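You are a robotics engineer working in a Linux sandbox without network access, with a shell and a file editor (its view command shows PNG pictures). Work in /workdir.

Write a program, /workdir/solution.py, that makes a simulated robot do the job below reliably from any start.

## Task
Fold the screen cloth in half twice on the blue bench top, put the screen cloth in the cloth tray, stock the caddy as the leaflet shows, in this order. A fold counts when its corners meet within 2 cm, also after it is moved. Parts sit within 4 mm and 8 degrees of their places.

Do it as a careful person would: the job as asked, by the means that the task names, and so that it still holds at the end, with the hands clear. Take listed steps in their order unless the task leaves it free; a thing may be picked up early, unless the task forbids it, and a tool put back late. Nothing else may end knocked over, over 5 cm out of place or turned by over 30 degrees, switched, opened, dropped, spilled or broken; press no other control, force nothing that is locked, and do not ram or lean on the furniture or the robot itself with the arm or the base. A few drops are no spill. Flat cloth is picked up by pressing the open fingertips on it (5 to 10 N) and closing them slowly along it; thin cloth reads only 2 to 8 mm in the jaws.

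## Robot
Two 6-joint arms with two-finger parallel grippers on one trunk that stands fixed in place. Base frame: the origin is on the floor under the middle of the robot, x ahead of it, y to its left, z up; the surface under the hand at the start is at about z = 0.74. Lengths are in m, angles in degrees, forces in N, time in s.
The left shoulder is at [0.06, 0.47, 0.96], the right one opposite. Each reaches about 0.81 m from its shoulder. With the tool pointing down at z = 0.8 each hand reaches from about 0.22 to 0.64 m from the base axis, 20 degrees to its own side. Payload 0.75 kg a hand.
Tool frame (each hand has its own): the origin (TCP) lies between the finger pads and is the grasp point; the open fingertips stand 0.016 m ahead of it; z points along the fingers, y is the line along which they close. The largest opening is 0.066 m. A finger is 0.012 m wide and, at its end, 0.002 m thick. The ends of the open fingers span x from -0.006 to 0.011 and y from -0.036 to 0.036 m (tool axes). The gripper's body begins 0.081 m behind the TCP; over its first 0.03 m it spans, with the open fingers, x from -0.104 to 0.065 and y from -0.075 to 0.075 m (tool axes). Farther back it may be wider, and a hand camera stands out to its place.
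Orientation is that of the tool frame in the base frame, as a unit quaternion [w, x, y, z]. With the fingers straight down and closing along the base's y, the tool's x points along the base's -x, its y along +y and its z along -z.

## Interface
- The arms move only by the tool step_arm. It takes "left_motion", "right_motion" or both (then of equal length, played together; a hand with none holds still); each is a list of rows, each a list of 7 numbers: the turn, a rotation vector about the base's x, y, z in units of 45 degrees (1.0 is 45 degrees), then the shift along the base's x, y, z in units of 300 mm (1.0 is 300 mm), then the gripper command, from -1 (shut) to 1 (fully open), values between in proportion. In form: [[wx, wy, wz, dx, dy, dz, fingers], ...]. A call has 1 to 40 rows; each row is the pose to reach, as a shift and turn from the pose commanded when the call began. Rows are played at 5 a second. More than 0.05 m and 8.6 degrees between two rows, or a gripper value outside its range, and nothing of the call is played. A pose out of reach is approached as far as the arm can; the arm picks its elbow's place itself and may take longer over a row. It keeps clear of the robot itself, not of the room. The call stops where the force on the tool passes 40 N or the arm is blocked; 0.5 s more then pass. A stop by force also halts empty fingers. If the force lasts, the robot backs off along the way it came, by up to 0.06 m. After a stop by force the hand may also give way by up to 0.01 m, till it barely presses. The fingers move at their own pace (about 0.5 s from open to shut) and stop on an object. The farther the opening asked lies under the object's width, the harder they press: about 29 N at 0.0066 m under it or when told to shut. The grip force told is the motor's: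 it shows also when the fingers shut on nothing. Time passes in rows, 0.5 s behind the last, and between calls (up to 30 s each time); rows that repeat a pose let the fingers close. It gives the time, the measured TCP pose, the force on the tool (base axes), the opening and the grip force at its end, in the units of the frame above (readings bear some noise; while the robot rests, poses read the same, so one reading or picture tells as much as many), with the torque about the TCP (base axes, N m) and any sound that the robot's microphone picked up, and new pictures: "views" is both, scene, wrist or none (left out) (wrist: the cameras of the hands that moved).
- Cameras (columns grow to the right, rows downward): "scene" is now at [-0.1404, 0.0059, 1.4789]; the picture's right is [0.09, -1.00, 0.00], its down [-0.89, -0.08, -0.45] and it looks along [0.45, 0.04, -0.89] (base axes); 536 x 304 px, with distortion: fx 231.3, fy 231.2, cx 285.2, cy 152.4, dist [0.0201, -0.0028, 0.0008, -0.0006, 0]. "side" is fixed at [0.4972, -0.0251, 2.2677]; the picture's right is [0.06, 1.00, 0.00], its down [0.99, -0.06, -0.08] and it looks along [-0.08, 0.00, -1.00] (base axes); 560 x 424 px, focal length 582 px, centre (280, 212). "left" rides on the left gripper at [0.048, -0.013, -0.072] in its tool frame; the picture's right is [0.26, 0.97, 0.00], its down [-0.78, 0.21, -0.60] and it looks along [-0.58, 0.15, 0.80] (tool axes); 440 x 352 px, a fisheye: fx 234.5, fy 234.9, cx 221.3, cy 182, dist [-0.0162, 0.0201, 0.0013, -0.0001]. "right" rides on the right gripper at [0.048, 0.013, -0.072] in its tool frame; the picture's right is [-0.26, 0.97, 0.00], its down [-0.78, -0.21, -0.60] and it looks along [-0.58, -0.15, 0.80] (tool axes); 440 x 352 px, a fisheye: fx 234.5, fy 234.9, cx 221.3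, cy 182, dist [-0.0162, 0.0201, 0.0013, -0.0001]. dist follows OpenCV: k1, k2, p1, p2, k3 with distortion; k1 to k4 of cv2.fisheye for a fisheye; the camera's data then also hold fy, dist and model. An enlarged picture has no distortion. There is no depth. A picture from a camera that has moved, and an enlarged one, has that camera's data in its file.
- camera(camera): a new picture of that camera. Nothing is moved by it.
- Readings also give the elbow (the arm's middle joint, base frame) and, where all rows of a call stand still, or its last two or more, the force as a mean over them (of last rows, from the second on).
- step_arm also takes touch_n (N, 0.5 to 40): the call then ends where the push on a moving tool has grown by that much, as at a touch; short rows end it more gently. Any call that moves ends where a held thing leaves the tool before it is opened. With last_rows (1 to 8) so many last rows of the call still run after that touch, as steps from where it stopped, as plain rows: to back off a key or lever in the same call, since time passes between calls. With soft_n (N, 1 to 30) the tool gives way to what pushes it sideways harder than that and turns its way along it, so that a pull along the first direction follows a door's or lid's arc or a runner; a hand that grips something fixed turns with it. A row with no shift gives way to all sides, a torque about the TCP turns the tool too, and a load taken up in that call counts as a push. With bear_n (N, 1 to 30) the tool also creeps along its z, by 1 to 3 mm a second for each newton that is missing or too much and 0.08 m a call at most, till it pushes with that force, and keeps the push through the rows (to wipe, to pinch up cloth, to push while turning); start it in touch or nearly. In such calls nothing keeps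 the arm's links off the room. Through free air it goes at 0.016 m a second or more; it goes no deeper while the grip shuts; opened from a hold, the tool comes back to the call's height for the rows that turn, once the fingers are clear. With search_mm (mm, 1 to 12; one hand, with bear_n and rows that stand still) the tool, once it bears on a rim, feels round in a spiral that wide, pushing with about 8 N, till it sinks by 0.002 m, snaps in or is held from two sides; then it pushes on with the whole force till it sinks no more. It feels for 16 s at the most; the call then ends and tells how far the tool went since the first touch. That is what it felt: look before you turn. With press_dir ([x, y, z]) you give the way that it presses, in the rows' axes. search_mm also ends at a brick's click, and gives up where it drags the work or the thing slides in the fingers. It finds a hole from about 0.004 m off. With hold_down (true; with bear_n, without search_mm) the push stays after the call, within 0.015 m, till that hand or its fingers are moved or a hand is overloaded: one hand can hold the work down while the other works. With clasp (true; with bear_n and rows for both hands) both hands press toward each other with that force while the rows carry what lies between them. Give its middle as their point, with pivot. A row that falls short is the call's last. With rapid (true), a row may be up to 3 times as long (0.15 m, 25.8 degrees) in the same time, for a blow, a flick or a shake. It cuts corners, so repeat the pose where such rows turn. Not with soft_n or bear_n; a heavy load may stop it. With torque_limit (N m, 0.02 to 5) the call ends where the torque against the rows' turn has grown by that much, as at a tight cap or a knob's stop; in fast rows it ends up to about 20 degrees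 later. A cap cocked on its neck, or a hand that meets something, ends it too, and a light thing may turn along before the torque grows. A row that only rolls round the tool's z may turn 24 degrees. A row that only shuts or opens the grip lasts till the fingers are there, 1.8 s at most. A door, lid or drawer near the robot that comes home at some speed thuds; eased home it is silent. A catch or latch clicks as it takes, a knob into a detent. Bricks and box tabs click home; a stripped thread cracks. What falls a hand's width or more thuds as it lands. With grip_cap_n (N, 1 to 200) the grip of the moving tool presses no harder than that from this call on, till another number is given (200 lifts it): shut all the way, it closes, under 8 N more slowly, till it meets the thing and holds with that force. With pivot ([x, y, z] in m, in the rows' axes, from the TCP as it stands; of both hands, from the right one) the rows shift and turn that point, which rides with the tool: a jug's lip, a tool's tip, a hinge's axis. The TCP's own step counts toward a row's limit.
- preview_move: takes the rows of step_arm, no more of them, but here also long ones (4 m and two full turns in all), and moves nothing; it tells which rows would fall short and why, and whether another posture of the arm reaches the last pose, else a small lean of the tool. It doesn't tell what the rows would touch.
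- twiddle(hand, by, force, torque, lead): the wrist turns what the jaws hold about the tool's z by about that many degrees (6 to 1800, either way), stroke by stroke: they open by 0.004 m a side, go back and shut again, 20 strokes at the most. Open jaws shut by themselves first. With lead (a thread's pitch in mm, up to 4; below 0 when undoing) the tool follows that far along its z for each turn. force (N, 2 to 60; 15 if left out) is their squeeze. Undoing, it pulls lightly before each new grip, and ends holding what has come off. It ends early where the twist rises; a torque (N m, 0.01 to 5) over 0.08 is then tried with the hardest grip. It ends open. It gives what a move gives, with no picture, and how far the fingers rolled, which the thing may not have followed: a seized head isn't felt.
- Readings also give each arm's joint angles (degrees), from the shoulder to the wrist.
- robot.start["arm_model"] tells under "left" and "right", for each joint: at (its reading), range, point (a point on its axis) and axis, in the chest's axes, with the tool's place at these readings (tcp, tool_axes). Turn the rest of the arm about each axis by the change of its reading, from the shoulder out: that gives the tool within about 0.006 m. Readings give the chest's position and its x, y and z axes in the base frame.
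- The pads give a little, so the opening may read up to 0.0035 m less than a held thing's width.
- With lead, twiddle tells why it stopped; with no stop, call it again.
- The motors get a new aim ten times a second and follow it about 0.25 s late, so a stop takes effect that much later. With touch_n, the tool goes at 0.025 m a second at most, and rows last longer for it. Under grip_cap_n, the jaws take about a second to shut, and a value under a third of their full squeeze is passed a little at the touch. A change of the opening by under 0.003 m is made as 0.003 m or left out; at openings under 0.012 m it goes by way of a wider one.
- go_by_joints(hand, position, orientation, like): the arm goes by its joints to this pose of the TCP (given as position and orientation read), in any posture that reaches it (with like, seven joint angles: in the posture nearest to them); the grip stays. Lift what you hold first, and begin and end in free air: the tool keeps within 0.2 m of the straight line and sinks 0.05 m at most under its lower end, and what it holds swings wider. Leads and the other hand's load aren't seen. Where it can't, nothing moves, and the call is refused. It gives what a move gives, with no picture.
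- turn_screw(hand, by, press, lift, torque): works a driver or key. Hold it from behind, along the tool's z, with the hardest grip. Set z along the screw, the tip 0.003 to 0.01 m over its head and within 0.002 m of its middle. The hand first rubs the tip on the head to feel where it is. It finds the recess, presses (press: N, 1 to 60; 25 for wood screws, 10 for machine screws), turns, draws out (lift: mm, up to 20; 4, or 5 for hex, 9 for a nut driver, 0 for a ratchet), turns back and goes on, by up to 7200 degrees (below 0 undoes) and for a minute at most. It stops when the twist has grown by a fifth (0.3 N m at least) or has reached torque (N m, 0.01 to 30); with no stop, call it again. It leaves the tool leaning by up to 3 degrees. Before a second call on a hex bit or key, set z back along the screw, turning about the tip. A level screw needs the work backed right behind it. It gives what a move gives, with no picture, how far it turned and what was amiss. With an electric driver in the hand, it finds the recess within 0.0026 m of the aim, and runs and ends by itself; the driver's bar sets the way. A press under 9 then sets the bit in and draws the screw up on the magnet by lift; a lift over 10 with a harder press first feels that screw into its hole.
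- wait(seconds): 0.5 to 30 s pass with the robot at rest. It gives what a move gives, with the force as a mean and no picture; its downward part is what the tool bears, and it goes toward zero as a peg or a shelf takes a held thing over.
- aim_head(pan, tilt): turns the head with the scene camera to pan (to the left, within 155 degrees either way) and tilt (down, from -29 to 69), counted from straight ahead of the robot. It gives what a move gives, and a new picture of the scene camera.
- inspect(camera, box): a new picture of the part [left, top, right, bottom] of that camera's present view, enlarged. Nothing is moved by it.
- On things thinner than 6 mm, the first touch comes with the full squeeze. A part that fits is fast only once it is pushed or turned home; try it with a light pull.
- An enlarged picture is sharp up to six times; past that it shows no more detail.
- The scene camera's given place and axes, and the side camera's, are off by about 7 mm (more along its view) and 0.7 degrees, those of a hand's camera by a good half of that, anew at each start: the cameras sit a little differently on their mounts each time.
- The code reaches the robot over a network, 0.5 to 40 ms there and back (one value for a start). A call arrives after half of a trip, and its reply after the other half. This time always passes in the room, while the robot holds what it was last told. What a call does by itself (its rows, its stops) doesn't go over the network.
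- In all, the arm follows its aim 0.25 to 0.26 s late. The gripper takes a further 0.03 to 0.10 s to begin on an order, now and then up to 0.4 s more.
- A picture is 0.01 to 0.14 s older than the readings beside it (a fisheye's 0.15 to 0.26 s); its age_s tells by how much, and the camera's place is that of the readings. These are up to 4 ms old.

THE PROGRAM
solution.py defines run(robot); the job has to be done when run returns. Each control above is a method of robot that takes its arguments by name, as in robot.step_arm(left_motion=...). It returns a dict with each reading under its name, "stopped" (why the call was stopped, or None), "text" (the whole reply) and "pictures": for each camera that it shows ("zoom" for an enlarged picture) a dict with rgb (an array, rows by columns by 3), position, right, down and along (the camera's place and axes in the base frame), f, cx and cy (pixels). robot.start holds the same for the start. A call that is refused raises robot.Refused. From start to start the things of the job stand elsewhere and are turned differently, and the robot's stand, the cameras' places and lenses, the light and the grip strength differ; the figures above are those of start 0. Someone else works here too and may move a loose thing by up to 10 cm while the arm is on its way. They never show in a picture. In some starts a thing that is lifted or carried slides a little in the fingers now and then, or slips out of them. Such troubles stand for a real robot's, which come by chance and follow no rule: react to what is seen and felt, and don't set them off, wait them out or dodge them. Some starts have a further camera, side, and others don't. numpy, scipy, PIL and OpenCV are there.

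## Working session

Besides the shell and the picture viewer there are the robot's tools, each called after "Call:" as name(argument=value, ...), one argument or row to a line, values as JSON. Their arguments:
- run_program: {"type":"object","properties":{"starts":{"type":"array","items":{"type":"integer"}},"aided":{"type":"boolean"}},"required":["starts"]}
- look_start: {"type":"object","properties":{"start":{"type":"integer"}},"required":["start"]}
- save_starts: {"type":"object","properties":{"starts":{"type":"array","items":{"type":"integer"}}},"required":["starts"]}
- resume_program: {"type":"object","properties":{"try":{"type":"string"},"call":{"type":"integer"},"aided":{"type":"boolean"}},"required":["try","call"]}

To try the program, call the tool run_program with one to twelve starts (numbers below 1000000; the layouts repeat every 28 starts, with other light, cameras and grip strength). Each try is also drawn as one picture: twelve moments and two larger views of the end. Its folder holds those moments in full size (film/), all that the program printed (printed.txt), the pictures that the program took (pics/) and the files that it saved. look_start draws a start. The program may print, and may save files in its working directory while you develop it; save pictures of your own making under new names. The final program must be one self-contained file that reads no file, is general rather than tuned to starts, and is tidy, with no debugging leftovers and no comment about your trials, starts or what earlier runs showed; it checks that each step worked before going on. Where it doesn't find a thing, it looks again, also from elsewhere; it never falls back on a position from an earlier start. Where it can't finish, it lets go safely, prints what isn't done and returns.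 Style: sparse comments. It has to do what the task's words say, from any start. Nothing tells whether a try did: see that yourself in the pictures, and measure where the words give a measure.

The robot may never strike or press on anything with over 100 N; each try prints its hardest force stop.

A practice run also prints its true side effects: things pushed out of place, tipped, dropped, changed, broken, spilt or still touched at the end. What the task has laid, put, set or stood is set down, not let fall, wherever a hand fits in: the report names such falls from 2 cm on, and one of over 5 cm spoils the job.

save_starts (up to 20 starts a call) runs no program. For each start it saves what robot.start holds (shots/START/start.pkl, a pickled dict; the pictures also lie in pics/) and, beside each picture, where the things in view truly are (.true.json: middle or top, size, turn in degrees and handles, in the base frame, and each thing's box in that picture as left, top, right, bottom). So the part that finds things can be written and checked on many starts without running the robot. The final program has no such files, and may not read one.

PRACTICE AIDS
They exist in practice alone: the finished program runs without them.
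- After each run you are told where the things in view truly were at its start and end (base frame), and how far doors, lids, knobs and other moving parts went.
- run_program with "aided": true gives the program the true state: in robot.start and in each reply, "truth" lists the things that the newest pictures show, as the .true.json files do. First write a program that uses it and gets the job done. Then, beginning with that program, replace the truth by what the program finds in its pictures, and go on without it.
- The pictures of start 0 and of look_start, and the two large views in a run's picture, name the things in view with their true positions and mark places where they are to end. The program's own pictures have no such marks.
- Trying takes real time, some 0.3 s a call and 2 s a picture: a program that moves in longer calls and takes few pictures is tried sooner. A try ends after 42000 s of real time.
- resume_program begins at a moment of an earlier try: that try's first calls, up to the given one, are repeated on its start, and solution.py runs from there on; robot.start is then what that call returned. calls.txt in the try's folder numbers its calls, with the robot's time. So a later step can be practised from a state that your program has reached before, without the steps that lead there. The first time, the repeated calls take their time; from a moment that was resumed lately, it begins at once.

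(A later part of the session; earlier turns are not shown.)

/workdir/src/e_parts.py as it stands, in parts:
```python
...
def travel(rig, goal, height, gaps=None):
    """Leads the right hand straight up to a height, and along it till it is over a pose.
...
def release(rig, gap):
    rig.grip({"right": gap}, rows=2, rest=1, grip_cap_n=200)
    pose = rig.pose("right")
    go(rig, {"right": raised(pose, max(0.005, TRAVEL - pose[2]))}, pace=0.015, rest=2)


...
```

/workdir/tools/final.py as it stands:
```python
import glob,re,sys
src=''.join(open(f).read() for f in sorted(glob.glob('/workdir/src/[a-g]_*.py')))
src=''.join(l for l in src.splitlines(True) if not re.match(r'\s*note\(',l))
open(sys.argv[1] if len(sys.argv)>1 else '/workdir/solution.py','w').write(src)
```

```bash
cd /workdir && cat src/f_cloth.py | head -300
```

```text
HALF = CLOTH_SIDE / 2
EASY_REACH = 0.582
SPAN = CLOTH_SIDE - 0.036
LAYING = np.array([[0.112, 0.175], [0.106, 0.150], [0.08, 0.125], [-0.005, 0.068], [-0.045, 0.036], [-0.06, 0.03]])
CREEP = 0.00013  # A pressed hand slides outward, by this much for each degree of incline.
TRAY_FLOOR = 0.004
U, V = np.eye(2)


def tip_of(pose):
    return pose[:3] + axes(pose) @ [PAD_X, 0, TIP]


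def incline(pose):
    return np.degrees(np.arccos(-axes(pose)[2, 2]))


def fingers_at(arm, xy, z, heading, tilt=0.0, lean=0.0, level=0.0):
    """The pose with the fingertips at a point, z over the bench; lean tips the wrist leftward.

    For more reach it is tilted by up to level degrees more, then inclined toward the shoulder.
    """
    inward = -toward(arm.outward(xy))
    way = -np.sign(inward @ toward(heading))
    for more in np.arange(0, 60, 1.5):
        R = axes([0, 0, 0, heading, tilt + way * min(more, level), 0])
        R = turn(at(left_of(inward) * np.radians(max(0, more - level)), 0)) @ turn(at(toward(heading) * -np.radians(lean), 0)) @ R
        tcp = at(xy, BENCH + z + 0.005 * abs(R[2, 0])) - R @ [PAD_X, 0, TIP]
        if norm(tcp - R[:, 2] * arm.hand_length - arm.shoulder) < EASY_REACH:
            break
    return pose_of(tcp, R)


def hanging(rig, frame, t, z, span=SPAN):
    """Both hands at the ends of the cloth's middle line, which runs along u."""
    return {hand: fingers_at(rig.arms[hand], frame.xy(side * span / 2, t), z, frame.angle + 90 + 90 * side,
                             level=45 if z < 0.04 and frame.angle > 45 else 18 * (side > 0)) for hand, side in zip(HANDS, (1, -1))}


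def closed_corner(rig, frame, s, t, z):
    return fingers_at(rig.arms["right"], frame.xy(s, t), z, frame.angle, lean=-26)


def open_corner(rig, frame, s, t, z, lean=0.0):
    return fingers_at(rig.arms["left"], frame.xy(s, t), z, frame.angle - 90, 22, lean, 18)


def across(rig, frame, s, t, z, lean=0.0):
    return fingers_at(rig.arms["left"], frame.xy(s, t), z, frame.angle + 90, 0, -lean, 35)


def overhead(rig, frame, s, t, z):
    """The left hand over a point, with its camera on one of the packet's open sides."""
    arm, xy = rig.arms["left"], frame.xy(s, t)
    return fingers_at(arm, xy, z, min(frame.angle - np.array([90, 180]), key=lambda heading: abs(wrap(heading - arm.outward(xy)))))


def together(rig, stations, gaps=None, **options):
    return rig.move({hand: [station[hand] for station in stations] for hand in stations[0]}, gaps, **options)


def strip_work(rig, frame):
    """The hands' poses in making a strip and folding it: hand, opening, the incline that does no harm, poses."""
    lays = [hanging(rig, frame, t, z) for t, z in LAYING[[1, -1]]]
    return (("left", 0.04, 30, [lay["left"] for lay in lays]), ("right", 0.01, 36, [lay["right"] for lay in lays]),
            ("right", 0.02, 36, [closed_corner(rig, frame, s, -0.06, z) for s, z in ((-0.132, 0.014), (-0.08, 0.06), (0.05, 0.06))]),
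            ("right", 0.05, 36, [closed_corner(rig, frame, s, -0.074, z) for s, z in ((0.088, 0.037), (0.116, 0.064))]),
            ("left", 0.04, 26, [open_corner(rig, frame, s, 0.056, z) for s, z in ((-0.133, 0), (-0.08, 0.06), (0.13, 0))]),
            ("left", 0.04, 10, [across(rig, frame, s, t, 0) for s, t in ((0.15, 0.06), (0.02, 0.01))]))


def strip_points(frame, open_edge=0.075):
    return at(frame.xy(*block([-HALF, -0.08, 0], [HALF, open_edge, 0], 0.02)[:, :2].T), CLOTH_Z)


def strip_merit(rig, frame, solids, edge):
    """The least clearance of cloth and hands, less a toll for long reaches."""
    outline = strip_points(frame)
    room = [clearance(outline, solids) + 0.012, outline[:, 0].min() - edge + 0.015]
    if min(room) < 0.005:
        return min(room) - 1
    toll, work = 0.3 * max(0, -clearance(strip_points(frame, LAYING[0, 0] + 0.02), solids)), strip_work(rig, frame)
    for hand, gap, harmless, poses in work:
        points = swept(hand, poses, gap)
        room += [clearance(points, solids), 5 * (clearance(points, [TRUNK]) - 0.01)]
        toll += max(0, max(map(incline, poses)) - harmless) ** 2 * 3e-5 + max(0, max(map(rig.arms[hand].stretch, poses)) - EASY_REACH)
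    return min(*room, 0.02) - toll - 4e-5 * work[0][3][-1][5] ** 2


def plan_strip(rig, near, solids, edge):
    def merit(place):
        return strip_merit(rig, Frame(place[:2], place[2]), solids, edge)
    places = block([0.4, near[1] - 0.06, 0], [0.49, near[1] + 0.09, 0], 0.03)
    found = [max((place + [0, 0, angle] for place in places), key=merit) for angle in (0, 15)]
    for step in (0.015, 0.008, 0.004):
        changes = block([-1] * 3, [1] * 3, 1) * [step, step, 400 * step]
        found = [max(place + changes, key=merit) for place in found]
    best = max(found, key=merit)
    return Frame(best[:2], best[2]), merit(best)


def middle_line(corners):
    """The line to fold along, u pointing to the left, and its length."""
    left, right = corners[:2].mean(0), corners[2:].mean(0)
    return Frame((left + right) / 2 - 0.001 * left_of(unit(left - right)), bearing(left - right)), norm(left - right)


def slide_caddy(rig, bench, needed, pin):
    """Takes the caddy by the web between two holes and draws it off the needed points, while the left hand pins the cloth."""
    def room(shift):
        caddy = caddy_at(bench.caddy + [*shift, 0])
        return min([clearance(needed, [caddy])] + [caddy.distance(foot) - part.radius + 0.01 for part, foot in bench.parts.items()])
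    if bench.caddy_drawn:
        raise Failed("the cloth is caught under the caddy")
    arm, shift = rig.arms["right"], max(0.025 * toward(np.arange(0, 360, 15)), key=room)
    web = min(bench.caddy[:2] + spun([[-0.088, -0.002], [0.087, -0.002]], bench.caddy[2]), key=lambda xy: norm(needed[:, :2] - xy).min())
    heading = min(bench.caddy[2] + np.array([0, 180]), key=lambda heading: abs(wrap(heading - arm.outward(web))))
    start, end = (fingers_at(arm, xy, CADDY_TOP - BENCH - 0.011, heading) for xy in (web, web + shift))
    go(rig, {"left": raised(pin, 0.12)}, {"left": 0.04})
    touch_down(rig, {"left": pin}, 0.04, 14)
    travel(rig, start, TRAVEL, {"right": 0.06})
    if rig.move({"right": [raised(start, 0.025), start]}, pace=0.01):
        rig.grip({"right": 0.0}, rows=3, rest=2, grip_cap_n=GRIP)
        note("web", rig.gap("right") * 1000, shift * 1000)
        rig.move({"right": [raised(start, 0.012), raised(end, 0.012)]}, pace=0.004)
        note("slid", (rig.pose("right") - end)[:3] * 1000, rig.reading["right_force"], rig.reading["left_force"])
        note("look", "right")
        rig.move({"right": raised(end, -0.001)}, pace=0.004)
    bench.caddy_drawn = True
    release(rig, 0.055)
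    park(rig, "left")
    bench.survey()


def make_room(rig, bench, corners):
    """Plans where the strip will lie; None if things stood in the way and had to be set aside."""
    line, length = middle_line(corners)
    pinch = swept("right", [hanging(rig, line, 0, z, length - 0.036)["right"] for z in (0, 0.03, 0.06)], 0.04)
    spread = at(line.xy(*block([-HALF, -HALF, 0], [HALF, HALF, 0], 0.005)[:, :2].T), CLOTH_Z)
    if clearance(np.vstack([pinch, spread]), [caddy_at(bench.caddy)]) < 0.003:
        return slide_caddy(rig, bench, np.vstack([pinch, spread]), hanging(rig, line, 0, 0.001, length - 0.08)["left"])
    blocking = [part for part, foot in bench.parts.items() if clearance(pinch, part.solids(foot)) < 0.009]
    backdrop = [Backdrop(rig.whole)]
    frame, merit = plan_strip(rig, line.origin, bench.solids(blocking) + backdrop, bench.edge)
    if merit < 0.0065:
        frame, merit = plan_strip(rig, line.origin, bench.solids(PARTS) + backdrop, bench.edge)
    needed = np.vstack([pinch, strip_points(frame)] + [swept(hand, poses, gap) for hand, gap, _, poses in strip_work(rig, frame)])
    blocking = [part for part, foot in bench.parts.items() if clearance(needed, part.solids(foot)) < 0.004 or part in blocking]
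    note("plan", frame.origin * 1000, frame.angle, merit * 1000, [part.name for part in blocking])
    for part in blocking:
        Errand(bench, part).persist(Errand.set_aside, np.vstack([needed, spread]))
    return None if blocking else frame


def rim_in(view, frame, ground=blue, height=0.0):
    points, normals = rim_on_bench(view, *cloth_rim(view, ground), CLOTH_Z + height)
    return frame.local(points), spun(normals, -frame.angle)


def edge_near(rim, place, out, width=0.025):
    """How far the rim that faces the way out lies beyond a place; None if it is not seen."""
    points, normals = rim
    beyond, aside = (points - place) @ out, cross2(points - place, np.array(out))
    good = (normals @ out > 0.75) & (np.abs(aside) < width) & (np.abs(beyond) < 0.05)
    return np.median(beyond[good]) if good.sum() > 5 else None


def corner_near(rim, place, along):
    """The open corner near a place, at the end of the cloth that faces the way along; None if it is not seen."""
    corner = np.array(place, float)
    for _ in range(2):
        end, side = edge_near(rim, corner - 0.022 * V, along, 0.018), edge_near(rim, corner - 0.025 * along, V, 0.02)
        corner += (end or 0) * along + (side or 0) * V
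    return None if end is None or side is None else corner


def touch_down(rig, poses, gap, force):
    go(rig, {hand: [raised(pose, 0.028), raised(pose, 0.008)] for hand, pose in poses.items()}, dict.fromkeys(poses, gap), pace=0.008)
    return rig.press(poses, force)


def pinch_line(rig, line, length, gap=0.04, force=8, slack=0.01):
    """Pinches the cloth near both ends of a line and lifts it a little; gives the span to carry it by."""
    poses, empty = hanging(rig, line, 0, 0.001, length - 0.036), HANDS
    for hand, pose in poses.items():
        pose[:2] -= CREEP * incline(pose) * toward(rig.arms[hand].outward(pose))
    for _ in range(4):
        touch_down(rig, {hand: poses[hand] for hand in empty}, gap, force)
        note("down", *[line.local(tip_of(rig.pose(hand))) * 1000 - [side * (length - 0.036) * 500, 0] for hand, side in zip(HANDS, (1, -1))])
        for hand in empty:
            for rows in (6, 2, 1):
                if rig.gap(hand) > gap / 2:
                    rig.press({hand: poses[hand]}, force - 1)
                if rig.grip({hand: 0.0}, rows=rows, rest=2, grip_cap_n=20):
                    break
        note("pinch", [rig.gap(hand) for hand in HANDS], *[line.local(tip_of(rig.pose(hand))) * 1000 - [side * (length - 0.036) * 500, 0] for hand, side in zip(HANDS, (1, -1))], poses["right"][4], (tip_of(rig.pose("right"))[2] - BENCH) * 1000)
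        if min(map(rig.gap, HANDS)) > 0.001:
            span = norm(tip_of(rig.pose("left")) - tip_of(rig.pose("right"))) - slack
            together(rig, [hanging(rig, line, 0, z, span + less) for z, less in ((0.005, 0.4 * slack), (0.012, 0), (0.025, 0))], pace=0.008)
            if min(map(rig.gap, HANDS)) > 0.001:
                return span
            together(rig, [hanging(rig, line, 0, 0.005, span + slack)], pace=0.008)
        empty = [hand for hand in HANDS if rig.gap(hand) <= 0.001]
        go(rig, {hand: raised(poses[hand], 0.02) for hand in empty}, dict.fromkeys(empty, gap), pace=0.008, grip_cap_n=200)
    raise Failed("the cloth could not be pinched")


def take_cloth(rig, bench):
    """Gets hold of the spread cloth by its middle line; gives that line, the span and the place for the strip."""
    for _ in range(5):
        scene = see_cloth(rig)
        frame = make_room(rig, bench, corners_in(rig, scene))
        if frame is None:
            park(rig, "right")
            continue
        line, length = middle_line(corners_in(rig, scene))
        together(rig, [hanging(rig, line, 0, 0.16, CLOTH_SIDE)], dict.fromkeys(HANDS, 0.04), rest=2)
        if not has_moved(rig, scene, rig.zoom(around(line.origin, 0.25))):
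            for hand in HANDS:
                match_rim(rig, rig.wrist(hand), scene)
            line, length = middle_line(corners_in(rig, scene))
            together(rig, [hanging(rig, line, 0, z, length - 0.036) for z in (0.12, 0.035)], pace=0.02)
            if not has_moved(rig, scene, rig.zoom(around(line.origin, 0.25))):
                return line, pinch_line(rig, line, length), frame
        park(rig, *HANDS)
        bench.see_tray()
        bench.survey()
        park(rig, "right")
    raise Failed("the cloth does not stay in its place")


def lay_strip(rig, line, span, frame):
    """Lets the cloth hang in half, turns it and lays it down; the right hand keeps its hold."""
    top, over = LAYING[0, 1], Frame(frame.xy(0, LAYING[0, 0]), frame.angle)
    together(rig, [hanging(rig, line, 0, z, span) for z in (0.045, 0.1, top)], pace=0.015)
    together(rig, [hanging(rig, between(line, over, k), 0, top, span) for k in np.linspace(0.125, 1, 8)], pace=0.02, rest=6)
    note("hang", over)
    stations = [hanging(rig, frame, t, z, span) for t, z in LAYING[1:]]
    t, z = LAYING[-1]
    stations[-1]["right"] = closed_corner(rig, frame, -span / 2, t, z)
    together(rig, stations, pace=0.012)
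    note("laid", [rig.gap(hand) for hand in HANDS])
    rig.grip({"left": 0.03}, rows=2, rest=1, grip_cap_n=200)
    rig.move({"left": raised(rig.pose("left"), 0.04), "right": closed_corner(rig, frame, -span / 2, t, 0.013)}, pace=0.008)
    go(rig, {"left": [hanging(rig, frame, 0.12, 0.15, 0.2)["left"], open_corner(rig, frame, -0.07, 0.17, 0.16)]})


def close_by(rig, way, gap, shift, roll=0.0, lead=0.0, force=20, till=0.0, head_start=0.0):
    """Closes the left hand while it moves along way, so that its rear finger pushes the cloth's edge."""
    steps = [[0, 0, 0, *at(way * head_start * part, 0), gap] for part in (0.5, 1, 1) if head_start]
    for part in np.r_[np.linspace(0.1, 1, 10), 1, 1]:
        tip, ahead = at(-left_of(way), 0) * roll * part, head_start + shift * part + lead * min(1, 3 * part)
        steps.append([*tip, *(at(way * ahead, 0) + np.cross(np.radians(tip), TIP * UP)), gap + (till - gap) * part])
    if not rig.push({"left": steps}, grip_cap_n=force):
        rig.grip({"left": till}, rest=2)


def straddle(rig, frame, posture, edge, t, out, gap, lean, force, outside=0.005):
    """Sets the left hand down with one finger on the cloth and the other just beyond its end, which faces out along u."""
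    s = edge + out * (outside - gap / 2)
    for _ in range(3):
        touch_down(rig, {"left": posture(rig, frame, s, t, 0.002, out * lean)}, gap, force)
        rig.grip({"left": gap}, rest=1)
        pose = rig.pose("left")
        finger = max((frame.local(pose[:3] + axes(pose) @ [0.008, side * rig.gap("left") / 2, TIP]) for side in (-1, 1)), key=lambda at_: out * at_[0])
        beyond = edge_near(rim_in(rig.wrist("left"), frame), finger, out * U, 0.02)
        note("land", (finger - [edge, t]) * 1000, beyond and beyond * 1000, (tip_of(pose)[2] - BENCH) * 1000, pose[5])
        if beyond is None or abs(beyond + outside) < 0.0055:
            break
        s += out * (beyond + outside)
        rig.move({"left": raised(pose, 0.025)}, pace=0.012)


def see_near_corner(rig, frame, corner):
    """The strip's near open corner from close by, and how far inside it to pinch, going by the lower layer's corner that juts out."""
    go(rig, {"left": open_corner(rig, frame, corner[0] + 0.015, corner[1] - 0.005, 0.05)}, {"left": 0.04}, rest=2, grip_cap_n=200)
    rim = rim_in(rig.wrist("left"), frame)
    seen = corner_near(rim, corner, -U)
    corner = corner if seen is None else np.array([min(seen[0], corner[0] + 0.001), max(seen[1], corner[1] - 0.0015)])
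    lower = max(rim[0][norm(rim[0] - corner) < 0.016] - corner, key=lambda point: point @ [-1, 0.22], default=-0.007 * V)
    note("near", corner * 1000, float(lower[1] * 1000))
    return corner, np.clip(0.0097 - lower[1], 0.0135, 0.02)


def pinch_open_corner(rig, frame, end, t, gap, loose=0.013, light=0.005):
    """Pinches both layers at the strip's near end with the left hand, and lifts them; gives the place of the hold.

    The grip is light at first, since a firm one on the bench draws the top layer askew.
    """
    slant = Frame(frame.xy(end, t), frame.angle + 5)
    straddle(rig, slant, open_corner, 0.0, 0.0, -1, gap, 2.7, 8)
    close_by(rig, slant.u, gap, (gap - loose) / 2 - 0.002, till=loose, head_start=0.006)
    note("cloth", frame, "f1", rig.gap("left") * 1000)
    pose = raised(rig.pose("left"), 0.003)
    rig.move({"left": pose}, pace=0.002)
    rig.move({"left": pose + [*0.004 * frame.u, 0, 0, 0, 0]}, {"left": light}, pace=0.002, rest=5, grip_cap_n=4)
    note("closed", rig.gap("left") * 1000)
    if rig.gap("left") > 0.0083:
```

```bash
cd /workdir && sed -n 300,560p src/f_cloth.py; cat src/g_run.py
```

```text
    if rig.gap("left") > 0.0083:
        rig.grip({"left": light}, rest=3, grip_cap_n=20)
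        note("firm", rig.gap("left") * 1000)
    if rig.gap("left") > 0.0083:
        rig.grip({"left": rig.gap("left") + 0.006}, rest=1)
        rig.grip({"left": 0.0}, rest=2, grip_cap_n=200)
        note("again", rig.gap("left") * 1000)
    s = frame.local(tip_of(rig.pose("left")))[0] - 0.005
    for _ in range(3):
        if rig.move({"left": open_corner(rig, frame, s + 0.014, t, 0.028)}, pace=0.01):
            break
    rig.grip({"left": 0.0}, rest=4, grip_cap_n=20)
    note("lifted", rig.gap("left") * 1000)
    return np.array([s, t])


def at_corners(rig, frame, holds, z):
    return {"left": open_corner(rig, frame, *holds[0], z), "right": closed_corner(rig, frame, *holds[1], z)}


def raise_end(rig, frame, corner):
    """Raises the strip's near end by both corners; gives the open corner and the places of the two holds as they lay."""
    held = np.array([frame.local(tip_of(rig.pose("right")))[0], LAYING[-1, 0]])
    corner, inset = see_near_corner(rig, frame, corner)
    for gap in (0.04, 0.04, 0.042, 0.04, 0.038, 0.042):
        hold = pinch_open_corner(rig, frame, *corner - inset * V, gap)
        holds = np.array([hold, held + 0.003 * V])
        if 0.0015 < rig.gap("left") < 0.009:
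            low, high = (at_corners(rig, frame, holds + s * U, z) for s, z in ((0.014, 0.03), (0.05, 0.06)))
            together(rig, [low, high], pace=0.01, rest=2)
            view, bared = rig.wrist("left"), corner + block([0.04, -0.05, 0], [0.06, -0.025, 0], 0.003)[:, :2]
            left_lying = sample(yellow(view.rgb).astype(np.float32), view.pixel(at(frame.xy(*bared.T), CLOTH_Z))).mean()
            note("cloth", frame, "take", rig.gap("left") * 1000, float(left_lying))
            if left_lying < 0.4:
                return corner, holds
            together(rig, [low], pace=0.01)
        rig.move({"left": open_corner(rig, frame, *hold + 0.003 * U, 0.008), "right": closed_corner(rig, frame, *held, 0.013)}, pace=0.008)
        rig.move({"left": open_corner(rig, frame, *hold - 0.012 * U, 0.008)}, {"left": gap}, pace=0.004, grip_cap_n=200)
        note("cloth", frame, "f1", 0.0)
        corner, _ = see_near_corner(rig, frame, corner)
    raise Failed("the strip's end could not be pinched")


def clings(view):
    """Whether a hand camera shows cloth right beside one of the open pads."""
    (p, R), cloth = view.tool, yellow(view.rgb).astype(np.float32)
    beside = block([PAD_X, view.gap / 2 - 0.005, 0.002], [PAD_X, view.gap / 2 - 0.002, 0.01], 0.001)
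    note("cling", *[float(sample(cloth, view.pixel(p + beside * [1, side, 1] @ R.T)).mean()) for side in (-1, 1)])
    return any(sample(cloth, view.pixel(p + beside * [1, side, 1] @ R.T)).mean() > 0.5 for side in (-1, 1))


def free_right_hand(rig, frame):
    """Opens it and draws it off the cloth. Cloth that clings to a pad lets go after a light squeeze while it is slack."""
    s, t = frame.local(tip_of(rig.pose("right")))
    rig.move({"right": closed_corner(rig, frame, s, t, 0.028)}, {"right": 0.01}, pace=0.006, grip_cap_n=200)
    for force in (3, 3, 10, 3, 200, 3):
        go(rig, {"right": closed_corner(rig, frame, s, t - 0.012, 0.038)}, {"right": 0.05}, pace=0.006)
        go(rig, {"right": closed_corner(rig, frame, s + 0.028, t - 0.012, 0.065)}, pace=0.012, rest=2)
        if not clings(rig.wrist("right")):
            return
        go(rig, {"right": closed_corner(rig, frame, s + 0.018, t - 0.004, 0.048)}, {"right": 0.024}, pace=0.006)
        for squeeze in (200, force):
            rig.grip({"right": 0.004 * (squeeze != force)}, rest=2, grip_cap_n=squeeze)
            rig.grip({"right": 0.03}, rest=2, grip_cap_n=200)
            note("look", "right")
    raise Failed("the cloth clings to the right hand")


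def let_flap_go(rig, frame):
    """The right hand lets go while the left still holds; then the left unrolls the hem."""
    free_right_hand(rig, frame)
    s, t = frame.local(tip_of(rig.pose("left")))
    for ahead, z, pace in ((0.015, 0.012, 0.004), (0.046, 0.012, 0.006), (0.05, 0.055, 0.015)):
        rig.move({"left": open_corner(rig, frame, s + ahead, t, z)}, {"left": 0.03}, pace=pace, grip_cap_n=200)
    go(rig, {"right": [rig.pose("right") + [*-0.02 * frame.v, 0.07, 0, 0, 0], PARK["right"]]})


def fold_strip(rig, frame):
    """Takes the strip's near end by both corners and lays it on the far end; gives the packet's open corner."""
    rim = rim_in(rig.zoom(around(frame.origin, 0.2)), frame)
    near, far = (corner_near(rim, [way * HALF, 0.07], way * U) for way in (-1, 1))
    note("cloth", frame, "f1", near, far, [edge_near(rim, [s, -0.075], -V, 0.03) for s in (-0.05, 0.11)])
    if near is None or far is None:
        raise Failed("the folded strip is not to be seen")
    note("save", "strip", None, frame, near)
    near, holds = raise_end(rig, frame, near)
    length, aside = far[0] - holds[1, 0], far[1] - near[1]
    together(rig, [at_corners(rig, frame, holds + [length - s, aside * share], z)
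                   for s, z, share in ((0.19, 0.078, 0.3), (0.153, 0.088, 0.6), (0.115, 0.072, 0.9))], pace=0.012, rest=2)
    seen = corner_near(rim_in(rig.wrist("left"), frame), far, U)
    note("cloth", frame, "far", far, seen)
    if seen is not None:
        far = seen - [0, max(0, seen[1] - far[1] - 0.003) / 2]
    hem = 0.0315 if rig.gap("left") > 0.0035 else 0.036
    # The right hand stays behind, or its stiff hem would push the flap too far.
    ends = np.c_[far[0] - hem - np.array([0, 0.028]), holds[:, 1] + far[1] - near[1] - 0.002]
    together(rig, [at_corners(rig, frame, ends - s * U, z) for s, z in ((0.046, 0.062), (0.018, 0.034), (0.003, 0.015))], pace=0.012)
    rig.move({"left": open_corner(rig, frame, *ends[0], 0.012)}, pace=0.004)
    note("cloth", frame, "held", frame.local(tip_of(rig.pose("left"))) - far)
    let_flap_go(rig, frame)
    return far


def flatten(rig, frame, floor, corner, sweep=0.0):
    """Presses down a corner that curls up, after a low sweep toward it."""
    def finger(back, height):
        return overhead(rig, frame, *(corner - 0.004 - back * np.array([1, 0.4])), floor + height)
    go(rig, {"left": finger(sweep, 0.05)}, {"left": 0.0})
    go(rig, {"left": [finger(sweep, 0.028), finger(0.9 * sweep, 0.014), finger(0, 0.011)]}, pace=0.006)
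    rig.press({"left": finger(0, 0.005)}, 4)
    go(rig, {"left": raised(rig.pose("left"), 0.04)}, pace=0.012)
    note("cloth", frame, "tap")


def trailing(packet, goal, share):
    """The packet's frame on its way to the goal, drawn crease first, so that its open end follows without skidding."""
    ahead, aside = goal.local(packet.xy(0.074)) - [0.074, 0]
    points = np.array([packet.xy(0.074), packet.xy(0.074 - max(0.06, 0.85 * aside)), goal.xy(0.074 + min(ahead, 0.18)), goal.xy(0.074)])
    while len(points) > 2:
        points = points[:-1] + share * np.diff(points, axis=0)
    way = points[0] - points[1]
    return Frame(points[0] - share * way - 0.074 * unit(way), bearing(way))


def take_packet(rig, packet, gap=0.04, t=0.009):
    """Grips the packet by its last crease; False if it is not there."""
    go(rig, {"left": across(rig, packet, -0.064, t, 0.06)}, {"left": gap}, rest=2)
    rim = rim_in(rig.wrist("left"), packet)
    beyond = edge_near(rim, [-0.072, t], -U, 0.02)
    note("crease", beyond and beyond * 1000)
    if beyond is None or abs(beyond) > 0.025:
        return False
    straddle(rig, packet, across, -0.072 - beyond, t, -1, gap, 5, 5, 0.009)
    note("cloth", packet, "land")
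    close_by(rig, packet.u, gap, 0.02, 1, 0.006, 10)
    return rig.gap("left") > 0.002


def draw_packet(rig, packet, goal):
    """Draws the held packet to the goal and lets it go; gives its frame as far as it got."""
    hold = packet.local(tip_of(rig.pose("left")))
    note("cloth", packet, "hold", hold, rig.gap("left") * 1000)
    frames = [trailing(packet, goal, share) for share in np.linspace(0, 1, 21)]
    gone = np.cumsum(norm(np.diff([f.xy(*hold) for f in frames], axis=0)))
    heights = np.minimum(np.interp(gone, [0, 0.015, 0.04, 0.1, 0.2], [0.008, 0.025, 0.037, 0.046, 0.052]),
                         np.interp(gone[-1] - gone, [0, 0.04, 0.08], [0.021, 0.043, 0.052]))
    poses = [across(rig, f, hold[0] + 0.4 * max(0, z - 0.02), hold[1], z, min(38, 12 + 1200 * way)) for f, way, z in zip(frames[1:], gone, heights)]
    for stretch in (poses[:9], poses[9:]):
        rig.move({"left": stretch}, pace=0.012)
        if rig.gap("left") < 0.001:
            return min(frames, key=lambda frame: norm(frame.xy(*hold) - tip_of(rig.pose("left"))[:2]))
    note("cloth", goal, "down", rig.gap("left") * 1000)
    rig.grip({"left": 0.02}, rows=2, rest=1, grip_cap_n=200)
    go(rig, {"left": [across(rig, goal, hold[0] - s, hold[1], z, 38) for s, z in ((0.022, 0.028), (0.035, 0.07))]}, {"left": 0.036}, pace=0.008)
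    return goal


def put_in_tray(rig, bench, packet):
    """Gives the packet's frame once it is seen to lie in the tray."""
    for _ in range(5):
        park(rig, "left")
        bench.see_tray()
        packet = see_packet(rig, packet)
        if np.abs(bench.tray.local(packet.origin)).max() < 0.04:
            return packet
        go(rig, {"left": across(rig, packet, -0.064, 0.02, 0.15)}, {"left": 0.04}, grip_cap_n=200)
        if take_packet(rig, packet):
            packet = draw_packet(rig, packet, Frame(bench.tray.xy(0, 0.014), bench.tray.angle - 90))
        else:
            rig.grip({"left": 0.04}, rest=1, grip_cap_n=200)
    raise Failed("the folded cloth could not be brought into the tray")


def layer_corners(view, frame, z, corner, depth, step=0.00025):
    """How far the whole cloth reaches near a corner, and its top layer, which ends at the first sharp line.

    A line that lies deeper than depth inside the cloth's end is taken for a ridge.
    """
    places = corner + np.stack(np.meshgrid(*[np.arange(-0.05, 0.03, step)] * 2), -1)
    rgb = sample(view.rgb, view.pixel(at(frame.xy(places[..., 0], places[..., 1]), BENCH + z)))
    light, cloth, sharp = np.log(rgb[..., :2].sum(-1) + 20), grown(grown(yellow(blur(rgb, 2)), -2), 2), 0
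    for angle in range(0, 180, 12):
        a, b = np.moveaxis(spun(np.stack(np.meshgrid(*[np.arange(-14, 15)] * 2), -1), angle), -1, 0)
        kernel = a * np.exp(-a * a / 3.5 - b * b / 72)
        sharp = np.maximum(sharp, np.abs(cv2.filter2D(light - blur(light, 5), -1, 2 * kernel / np.abs(kernel).sum())))
    if cloth.mean() < 0.03:
        return None
    reach = places.sum(-1)
    rim = places[cloth & (reach > reach[cloth].max() - 0.014)].max(0) - 0.001
    plain = (sharp < max(0.025, 3 * np.median(sharp[cloth]))) | (places < rim - [depth, 0.028]).all(-1)
    top = places[grown(largest(grown(cloth & plain, -5)), 5)]
    return rim, top[top.sum(1).argmax()] + 0.0025


def see_corners(rig, frame, floor, corner, depth):
    """The packet's open corner and that of its top layer, seen from outside."""
    for _ in range(3):
        s, t = frame.local(frame.xy(*corner + 0.028) + 0.048 * toward(overhead(rig, frame, *corner, 0)[3]))
        go(rig, {"left": overhead(rig, frame, s, t, floor + 0.062)}, {"left": FULL_GAP}, rest=2)
        view = rig.wrist("left")
        pixels = view.pixel(at(frame.xy(*around(corner - 0.01, 0.04)[:, :2].T), BENCH + floor + 0.014)).clip(0, view.size - 1)
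        found = layer_corners(rig.wrist("left", np.r_[pixels.min(0), pixels.max(0)]), frame, floor + 0.014, corner, depth)
        if found is not None and np.abs(found[0] - corner).max() < 0.022:
            return found
        corner = corner - 0.03 if found is None else found[0]
    raise Failed("the folded cloth's corner is not to be seen")


def draw_top(rig, frame, floor, corner, top):
    """Pinches the top layer alone at its corner and lays that on the others, following them as they slide."""
    def fingers(s, t, z):
        return {"left": across(rig, frame, s, t - 0.022, floor + z, 2)}
    gap = 0.038
    s, t = top[0] + 0.004 - gap / 2, top[1]
    go(rig, fingers(s, t, 0.05), {"left": gap})
    touch_down(rig, fingers(s, t, 0.004), gap, 3)
    close_by(rig, -frame.u, gap, 0.018)
    rig.move(fingers(frame.local(tip_of(rig.pose("left")))[0], t, 0.022), pace=0.005)
    note("cloth", frame, "pinched", rig.gap("left") * 1000)
    for z in (0.02, 0.018, 0.011):
        slid = edge_near(rim_in(rig.wrist("left"), frame, pale if floor else blue, floor + 0.004), corner - 0.036 * V, U, 0.014)
        s, t = corner[0] - 0.031 + (slid or 0), corner[1] - 0.002
        note("cloth", frame, "slid", [-0.003, slid])
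        rig.move(fingers(s, t, z), pace=0.005)
    rig.move(fingers(s + 0.012, t, 0.012), {"left": 0.024}, pace=0.003, grip_cap_n=200)
    together(rig, [fingers(s + 0.022, t, 0.013), fingers(s + 0.022, t, 0.05)], pace=0.006)


def even_up(rig, frame, floor, corner, overhang=None):
    """Lays the top layer's corner flat on the others; gives the open corner and its overhang.

    The third layer may overhang the lower two and hide them; where that is not given, corner tells where they end.
    """
    depth = HALF
    rim, top = see_corners(rig, frame, floor, corner, depth)
    note("cloth", frame, "first", rim, top - rim)
    for sweep, limit, last in ((0, 0.0135 if floor else 0.016, False), (0.03, 0.018, False), (0.03, 0.024, True)):
        flatten(rig, frame, floor, top, sweep)
        rim, top = see_corners(rig, frame, floor, rim, depth)
        if overhang is None:
            overhang = np.clip(rim[0] - corner[0], 0, 0.014)
        goal = rim - [0.7 * overhang, 0.005]
        note("cloth", frame, "seen", rim, top - rim, overhang * 1000, norm(top - goal) * 1000)
        if norm(top - goal) < limit:
            return rim, overhang
        if last:
            raise Failed("the folded cloth's corners do not meet")
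        draw_top(rig, frame, floor, goal, top)
        depth = max(rim[0] - top[0], 0.016) + 0.004
        rim, top = see_corners(rig, frame, floor, rim, depth)
        note("cloth", frame, "drawn", rim, top - rim)


def let_go(rig):
    """Lowers what the hands still hold till it rests, opens them and takes them away."""
    for hand in HANDS:
        if rig.arms[hand].order < 0.005 < 5 * rig.gap(hand):
            pose = rig.pose(hand)
            rig.move({hand: raised(pose, min(0, BENCH + 0.03 - pose[2]))}, pace=0.005, touch_n=8)
    rig.grip({hand: max(0.03, min(FULL_GAP, rig.gap(hand) + 0.01)) for hand in HANDS}, rows=3, rest=1, grip_cap_n=200)
    for hand in HANDS:
        pose = rig.pose(hand)
        rig.move({hand: [raised(pose, max(0, BENCH + 0.21 - pose[2])), PARK[hand]]})


def do_cloth(rig, bench, undone):
    line, span, frame = take_cloth(rig, bench)
    lay_strip(rig, line, span, frame)
    corner = fold_strip(rig, frame)
    note("cloth", frame, "f2")
    flatten(rig, frame, 0.0, corner - [0.007, 0.004], 0.018)
    corner, overhang = even_up(rig, frame, 0.0, corner)
    note("save", "packet", bench, frame, corner, overhang)
    undone.pop(0)
    frame = put_in_tray(rig, bench, Frame(frame.xy(*corner - 0.074), frame.angle))
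    note("save", "tray", bench, frame)
    even_up(rig, frame, TRAY_FLOOR, np.array([0.074, 0.068]), 0.6 * overhang)
    park(rig, "left")
    undone.pop(0)


def run(robot):
    rig = Rig(robot)
    bench = Bench(rig)
    undone = ["folding the cloth", "putting it in the tray"] + ["stocking the " + part.name for part in PARTS]
    try:
        park(rig, *HANDS)
        for hand, side in (("right", -1), ("left", 1)):
            calibrate(rig, hand, side)
        bench.see_tray()
        bench.survey()
        park(rig, "right")
        do_cloth(rig, bench, undone)
        bench.survey()
        for part in PARTS:
            Errand(bench, part).persist(Errand.insert)
            undone.pop(0)
        park(rig, "right")
    except (Failed, robot.Refused) as trouble:
        note("FAILED", trouble)
        print(f"Stopped: {trouble}. Not done: {', '.join(undone)}.")
        let_go(rig)
```

```bash
cd /workdir && cat src/e_parts.py
```

```text
TRAVEL = BENCH + 0.148
GRIP = 20
PAD_GIVE = 0.0048
ASLANT = (0, -40, 0)
LYING_GRIPS = [(heading, tilt, roll) for heading in (0, 180) for tilt in range(-40, 41, 10) for roll in (0, -10, 10)]


def holding(part, foot, heading, tilt):
    return np.r_[foot + UP * part.hold - axes([0, 0, 0, heading, tilt, 0])[:, 0] * PAD_X, heading, tilt, 0]


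def holding_fallen(part, foot, axis, grip):
    """The pose for holding a lying part, with the fingertips just clear of the ground; a grip's heading counts from its axis."""
    pose = np.r_[foot + axis * part.hold, bearing(axis) + grip[0], grip[1:]]
    R = axes(pose)
    too_deep = 0.003 - part.radius - (hand_points("right", part.opening(0.018)) @ R[2]).min() + PAD_X * R[2, 0]
    pose[:3] -= R @ [PAD_X, 0, max(0, too_deep) / -R[2, 2]]
    return pose


def handiness(bench, part, poses, play):
    """The merits of poses for holding a part: their clearance, less tolls."""
    arm, tcp = bench.rig.arms["right"], poses[:, :3]
    R = Rotation.from_euler("ZYX", poses[:, 3:] * [1, -1, 1], degrees=True).as_matrix() * [-1, 1, -1]
    points = tcp[:, None] + hand_points("right", part.opening(play)) @ R.transpose(0, 2, 1)
    room = np.full(len(R), 0.012)
    for solid in bench.solids([part]) + [Solid((0, 0), BENCH, (9, 9)), Solid(arm.shoulder, 1.1, radius=0.1)]:
        if solid.distance(at(tcp, BENCH)).min() < 0.18:
            room = np.minimum(room, solid.distance(points).min(1))
    twist = np.abs(wrap(poses[:, 3] - arm.outward(tcp)))
    toll = 0.001 * np.maximum(twist - 161, 0)
    for lift in (0, 0.11):
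        wrist = tcp + UP * lift - R[..., 2] * arm.hand_length - arm.shoulder
        out = unit(wrist[:, :2])
        droop = np.arctan2(wrist[:, 2], norm(wrist[:, :2])) - np.arccos(np.minimum(norm(wrist) / 0.605, 1))
        forward = (R[:, :2, 2] * out).sum(1)
        straight, bent_up = forward * np.cos(droop) + R[:, 2, 2] * np.sin(droop), R[:, 2, 2] * np.cos(droop) - forward * np.sin(droop)
        toll = np.max([toll, norm(wrist) - Arm.REACH + 0.004, 0.17 - norm(wrist[:, :2]), 0.3 * (straight - 0.94), 0.1 * (bent_up + 0.1)], axis=0)
    return room - 2 * toll - 3e-6 * (poses[:, 4:] ** 2).sum(1) - 1.2e-7 * twist ** 2


def postures(bench, part, foot, play):
    """For each tilt, the best pose for holding a standing part, and its merit."""
    headings = bench.rig.arms["right"].outward(foot) + np.arange(-160, 161, 10)
    poses = np.array([[holding(part, foot, heading, tilt) for heading in headings] for tilt in range(-15, 46, 5)])
    merit = handiness(bench, part, poses.reshape(-1, 6), play).reshape(poses.shape[:2])
    return poses[np.arange(len(poses)), merit.argmax(1)], merit.max(1)


def fallen_merits(bench, part, places, grips):
    poses = [holding_fallen(part, *place, grip) for place in places for grip in grips]
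    return handiness(bench, part, raised(poses, 0.009), 0.018).reshape(len(places), len(grips))


def travel(rig, goal, height, gaps=None):
    """Leads the right hand straight up to a height, and along it till it is over a pose.

    Where the wrist passes through straight, it can follow only in short steps.
    """
    path = [raised(pose, max(0, height - pose[2])) for pose in (rig.pose("right"), goal)]
    if not rig.move({"right": path}, gaps, rest=2):
        if rig.reading["stopped"]:
            raise Failed("the right arm was stopped on its way")
        go(rig, {"right": path[1]}, rest=2, pace=0.005)


def release(rig, gap):
    rig.grip({"right": gap}, rows=2, rest=1, grip_cap_n=200)
    pose = rig.pose("right")
    go(rig, {"right": raised(pose, max(0.005, TRAVEL - pose[2]))}, pace=0.015, rest=2)


def free_spot(bench, part, near, needed=None):
    """A place to stand a part, near a point and clear of the needed points."""
    spots = block([max(bench.edge + 0.04, 0.27), -0.56, BENCH], [0.58, -0.05, BENCH], 0.015)
    room = [solid.distance(spots) for solid in bench.solids([part])] + [np.full(len(spots), 0.07)]
    if needed is not None:
        room.append(cKDTree(needed[needed[:, 2] < BENCH + part.height + 0.02, :2]).query(spots[:, :2])[0] - 0.01)
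    return spots[(np.min(room, axis=0) - 0.03 * norm(spots - near)).argmax()]


class Errand:
    """Taking a part somewhere with the right hand; once it is held, foot and axis place it in the tool's frame."""

    def __init__(self, bench, part):
        self.rig, self.bench, self.part = bench.rig, bench, part
        self.foot = self.axis = self.row = self.fallen_grip = None
        self.rows_tried, self.suspicious = [], True

    def holds(self):
        return self.foot is not None and self.rig.gap("right") > 0.6 * self.part.opening(0)

    def look(self):
        if not self.holds():
            raise Failed(f"the {self.part.name} slipped out of the hand")
        return self.rig.wrist("right")

    def pick(self, goal):
        rig, part = self.rig, self.part
        for _ in range(3):
            if part in self.bench.lying:
                self.pick_fallen()
                self.put_away()
                self.bench.survey()
        if part not in self.bench.parts:
            raise Failed(f"the {part.name} is not to be seen standing")
        near = self.bench.parts[part]
        (poses, here), (_, there) = postures(self.bench, part, near, 0.018), postures(self.bench, part, goal, 0.008)
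        tried = sum(0.005 * (np.abs(np.arange(len(here)) - row) < 2) for row in self.rows_tried)
        self.row = (np.minimum(here, there) + 0.3 * (here + there) - tried).argmax()
        self.rows_tried.append(self.row)
        pose = poses[self.row]
        note("---", part.name, pose[3:5], here[self.row] * 1000, there[self.row] * 1000)
        travel(rig, pose, TRAVEL, {"right": part.opening(0.018)})
        view = rig.wrist("right")
        starts = [find_standing(part, [view], near[:2] - 0.02, near[:2] + 0.02)[0], *near + at(block([-0.005] * 2 + [0], [0.005] * 2 + [0], 0.005), 0)]
        foot, share = max((fit_standing(part, view, start) for start in starts), key=lambda fit: fit[1])
        foot = at(foot, BENCH)
        note("stand", part, (foot - near) * 1000, share, part.evidence([view], foot))
        if share < 0.15 or part.evidence([view], foot) < 0.35:
            raise Failed(f"the {part.name} does not stay in its place")
        if self.suspicious and self.bench.is_disturbed(view):
            self.suspicious = False
            raise Failed(f"the things round the {part.name} do not stay in place")
        pose = holding(part, foot, *pose[3:5])
        go(rig, {"right": [raised(pose, TRAVEL - pose[2] - 0.008), pose]}, pace=0.014)
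        foot, share = fit_standing(part, rig.wrist("right"), foot)
        pose = holding(part, foot, *pose[3:5])
        note("down", part, (pose - rig.pose("right"))[:3] * 1000, share)
        if share < 0.2:
            raise Failed(f"the {part.name} is not between the fingers")
        if norm(pose[:3] - rig.pose("right")[:3]) > 0.002:
            go(rig, {"right": pose}, pace=0.004)
        self.close_on(foot, UP)
        del self.bench.parts[part]

    def pick_fallen(self):
        """Takes the lying part, if possible aslant from its top, since from that grip it can be stood up."""
        rig, bench, part = self.rig, self.bench, self.part
        place = bench.lying[part]
        merits = fallen_merits(bench, part, [place], LYING_GRIPS)[0] + [0.012 * (grip == ASLANT) for grip in LYING_GRIPS]
        grip = LYING_GRIPS[merits.argmax()]
        note("fallen", part.name, grip, merits.max() * 1000)
        if merits.max() < -0.008:
            raise Failed(f"the {part.name} lies out of reach")
        travel(rig, holding_fallen(part, *place, grip), TRAVEL, {"right": part.opening(0.018)})
        go(rig, {"right": raised(holding_fallen(part, *place, grip), 0.06)}, pace=0.02, rest=2)
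        view, near = rig.wrist("right"), (place[0] + place[1] * part.height / 3)[:2]
        place, sure = find_lying(part, [view], near - 0.012, near + 0.012, caddy_at(bench.caddy))
        note("lies", part.name, float(sure))
        if sure < 0.35:
            raise Failed(f"the {part.name} does not stay in its place")
        place = fit_lying(part, view, *place)
        pose = holding_fallen(part, *place, grip)
        go(rig, {"right": [raised(pose, 0.045), pose]}, pace=0.01)
        self.close_on(*place, grip)
        del bench.lying[part]

    def close_on(self, foot, axis, fallen_grip=None):
        pose = self.rig.pose("right")
        self.foot, self.axis = (foot - pose[:3]) @ axes(pose) * [1, 0, 1], unit(axis @ axes(pose) * [1, 0, 1])
        self.fallen_grip = fallen_grip
        self.rig.grip({"right": 0.0}, rows=3, rest=2, grip_cap_n=GRIP)
        note("gap", self.rig.gap("right") * 1000, self.rig.reading["right_grip_force"])

    def seen(self, view, slide=0.0, swing=0.0, above=-1.0):
        """The held part's foot and axis by its edges, and the share of them found; the search may begin slid and swung."""
        p, R = view.tool
        axis = turn([0, np.radians(swing), 0]) @ self.axis
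        foot = self.foot + self.axis * self.part.hold - axis * (self.part.hold + slide)
        width = self.part.width(self.part.hold)
        squeezed = R * [1, (view.gap + 0.001) / width if view.gap < width - PAD_GIVE else 1, 1] @ R.T
        foot, axis, share = fit_part(self.part, view, p + R @ foot, R @ axis, R.T * [[0.002], [0.001], [0.0015]],
                                     R.T[:2] * np.radians([[1.0], [2.0]]), (0.004, 0.002, 0.0012), above, squeezed)
        return (foot - p) @ R, axis @ R, share

    def has_slid(self, view):
        foot = self.seen(view, above=0.02)[0]
        note("slid", self.part, (foot - self.foot) * 1000)
        return norm(foot - self.foot) > 0.003

    def bring(self, goal):
        """Carries the part over a point and sees how it sits in the hand; gives the pose to leave it in, and the picture."""
        poses, merits = postures(self.bench, self.part, goal, 0.008)
        if merits[self.row] < -0.006:
            raise Failed(f"there is no room to leave the {self.part.name}")
        travel(self.rig, poses[self.row], BENCH + 0.125 + self.part.hold)
        view = self.look()
        fits = [self.seen(view, slide, swing) for slide in (0, 0.005, 0.01) for swing in (0, -6, 6)]
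        best = max(fits, key=lambda fit: fit[2] + 0.1 * (fit is fits[0]))
        note("held", self.part, (best[0] - self.foot) * 1000, np.degrees(view.tool[1] @ best[1])[:2], " ".join("%.0f" % (100 * f[2]) for f in fits))
        self.foot, self.axis, _ = best
        return poses[self.row], view

    def upright(self, foot, like):
        """The pose, near another, in which the held part stands upright on a point."""
        R = axes(like)
        lean = np.cross(R @ self.axis, UP)
        R = turn(lean * np.clip(2 - np.radians(3) / (norm(lean) + 1e-9), 0, 1)) @ R
        return pose_of(foot - R @ self.foot, R)

    def see_hole(self, view, reaches):
        """The middle of the part's ring; None if the caddy is not in its place."""
        holes, shares = fit_caddy(view, self.bench.caddy, reaches)
        note("rings", shares * 100)
        if np.sort(shares)[-2] < 0.2 and shares[PARTS.index(self.part)] < 0.45:
            return None
        angle, shift = rigid_fit(np.array([part.hole for part in PARTS]), holes[:, :2])
        self.bench.caddy = np.r_[shift, angle]
        return holes[PARTS.index(self.part)]

    def enter(self, hole, like):
        """Lines the part up and lowers it into its hole; False if something was amiss."""
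        rig = self.rig
        go(rig, {"right": [self.upright(hole + UP * height, like) for height in (max(0.03, rig.pose("right")[2] - like[2] - 0.045), 0.01)]}, pace=0.015)
        for height in (0.007, 0.006, None):
            view = self.look()
            hole = self.see_hole(view, (0.004, 0.002, 0.0015))
            if hole is None or self.has_slid(view):
                return False
            off = view.tool[0] + view.tool[1] @ self.foot - hole
            note("over", self.part, off * 1000)
            if norm(off[:2]) < 0.001 or height is None:
                break
            go(rig, {"right": self.upright(hole + UP * height, like)}, pace=0.015)
        for depth, short, pace in ((0.006, 0.0025, 0.004), (0.0225, 0.0065, 0.006)):
            pose = self.upright(hole - UP * depth, like)
            arrived = rig.move({"right": pose}, pace=pace) and rig.pose("right")[2] < pose[2] + short
            note("in", self.part, (rig.pose("right") - pose)[:3] * 1000, rig.reading["right_force"])
            if not arrived or depth < 0.01 and self.has_slid(self.look()):
                return False
        return True

    def insert(self):
        rig, bench, part = self.rig, self.bench, self.part
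        self.pick(bench.hole(part))
        for _ in range(5):
            like, view = self.bring(bench.hole(part))
            hole = self.see_hole(view, (0.008, 0.004, 0.002, 0.0015))
            if hole is None:
                bench.survey(part)
            elif self.enter(hole, like):
                self.foot = None
                release(rig, part.opening(0.008))
                view = rig.wrist("right")
                self.see_hole(view, (0.004, 0.002, 0.0015))
                note("left", part, part.evidence([view], bench.hole(part)))
                if part.evidence([view], bench.hole(part)) < 0.18:
                    raise Failed(f"the {part.name} does not sit in its hole")
                return bench.seated.append(part)
        raise Failed(f"the {part.name} does not go into its hole")

    def leave(self, pose):
        go(self.rig, {"right": [raised(pose, 0.03), raised(pose, 0.006)]}, pace=0.015)
        self.rig.press({"right": pose}, 3)
        self.foot = None
        release(self.rig, self.part.opening(0.012))

    def set_down(self, spot):
        self.leave(self.upright(spot, self.bring(spot)[0]))
        self.bench.parts[self.part] = spot

    def lay_down(self):
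        """Lays the part where the hand can take it aslant."""
        bench, part = self.bench, self.part
        spots = block([0.34, -0.5, BENCH + part.radius], [0.54, 0.02, BENCH + part.radius], 0.04)
        spots = sorted(spots, key=lambda spot: clearance(spot, bench.solids([part])))[-16:]
        places = [(spot - axis * part.height / 2, axis) for spot in spots for axis in at(toward(np.arange(0, 360, 20)), 0)]
        merits = fallen_merits(bench, part, places, [self.fallen_grip, ASLANT]).sum(1)
        pose = holding_fallen(part, *places[merits.argmax()], self.fallen_grip)
        note("lay", pose, merits.max() * 1000)
        travel(self.rig, pose, TRAVEL + 0.01)
        self.leave(pose)

    def put_away(self):
        """Stands the held part on a free spot, or lays it there if the grip does not allow that."""
        if self.fallen_grip not in (None, ASLANT):
            return self.lay_down()
        if self.fallen_grip:
            self.row = -1
        self.set_down(free_spot(self.bench, self.part, self.rig.pose("right")[:3]))

    def set_aside(self, needed):
        spot = free_spot(self.bench, self.part, self.bench.parts.get(self.part, PARK["right"][:3]), needed)
        self.pick(spot)
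        self.set_down(spot)

    def persist(self, work, *details):
        """Does the work; where it goes wrong, the hand is freed and it begins again with a new look."""
        for last in (False, False, False, True):
            try:
                return work(self, *details)
            except Failed as trouble:
                note("trouble", self.part, trouble)
                if self.holds():
                    self.put_away()
                self.foot = None
                release(self.rig, self.part.opening(0.018))
                if last:
                    raise trouble
                self.bench.survey()
```

```bash
cd /workdir && mkdir -p old/316 && cp src/*.py old/316/ && cp old/312/c_things.py old/312/d_bench.py old/312/e_parts.py src/ && python3 - <<'E'
import re
s=open('src/e_parts.py').read()
old=s[s.index('def travel('):s.index('def release(')]
n=open('old/316/e_parts.py').read()
new=n[n.index('def travel('):n.index('def release(')]
open('src/e_parts.py','w').write(s.replace(old,new))
E
diff -r old/312 src; python3 tools/final.py && python3 tools/lint.py && cp solution.py sol_317.py && diff sol_312.py sol_317.py; wc solution.py
```

```text
diff -r old/312/e_parts.py src/e_parts.py
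37,38c37,45
<     """Leads the right hand straight up to a height, and along it till it is over a pose."""
<     go(rig, {"right": [raised(pose, max(0, height - pose[2])) for pose in (rig.pose("right"), goal)]}, gaps, rest=2)
---
>     """Leads the right hand straight up to a height, and along it till it is over a pose.
> 
>     Where the wrist passes through straight, it can follow only in short steps.
>     """
>     path = [raised(pose, max(0, height - pose[2])) for pose in (rig.pose("right"), goal)]
>     if not rig.move({"right": path}, gaps, rest=2):
>         if rig.reading["stopped"]:
>             raise Failed("the right arm was stopped on its way")
>         go(rig, {"right": path[1]}, rest=2, pace=0.005)
diff -r old/312/f_cloth.py src/f_cloth.py
395c395
<     ends = np.c_[far[0] - hem - np.array([0, 0.028]), holds[:, 1] + far[1] - near[1]]
---
>     ends = np.c_[far[0] - hem - np.array([0, 0.028]), holds[:, 1] + far[1] - near[1] - 0.002]
1095,1096c1095,1103
<     """Leads the right hand straight up to a height, and along it till it is over a pose."""
<     go(rig, {"right": [raised(pose, max(0, height - pose[2])) for pose in (rig.pose("right"), goal)]}, gaps, rest=2)
---
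>     """Leads the right hand straight up to a height, and along it till it is over a pose.
> 
>     Where the wrist passes through straight, it can follow only in short steps.
>     """
>     path = [raised(pose, max(0, height - pose[2])) for pose in (rig.pose("right"), goal)]
>     if not rig.move({"right": path}, gaps, rest=2):
>         if rig.reading["stopped"]:
>             raise Failed("the right arm was stopped on its way")
>         go(rig, {"right": path[1]}, rest=2, pace=0.005)
1641c1648
<     ends = np.c_[far[0] - hem - np.array([0, 0.028]), holds[:, 1] + far[1] - near[1]]
---
>     ends = np.c_[far[0] - hem - np.array([0, 0.028]), holds[:, 1] + far[1] - near[1] - 0.002]
 1839 11573 92130 solution.py
```

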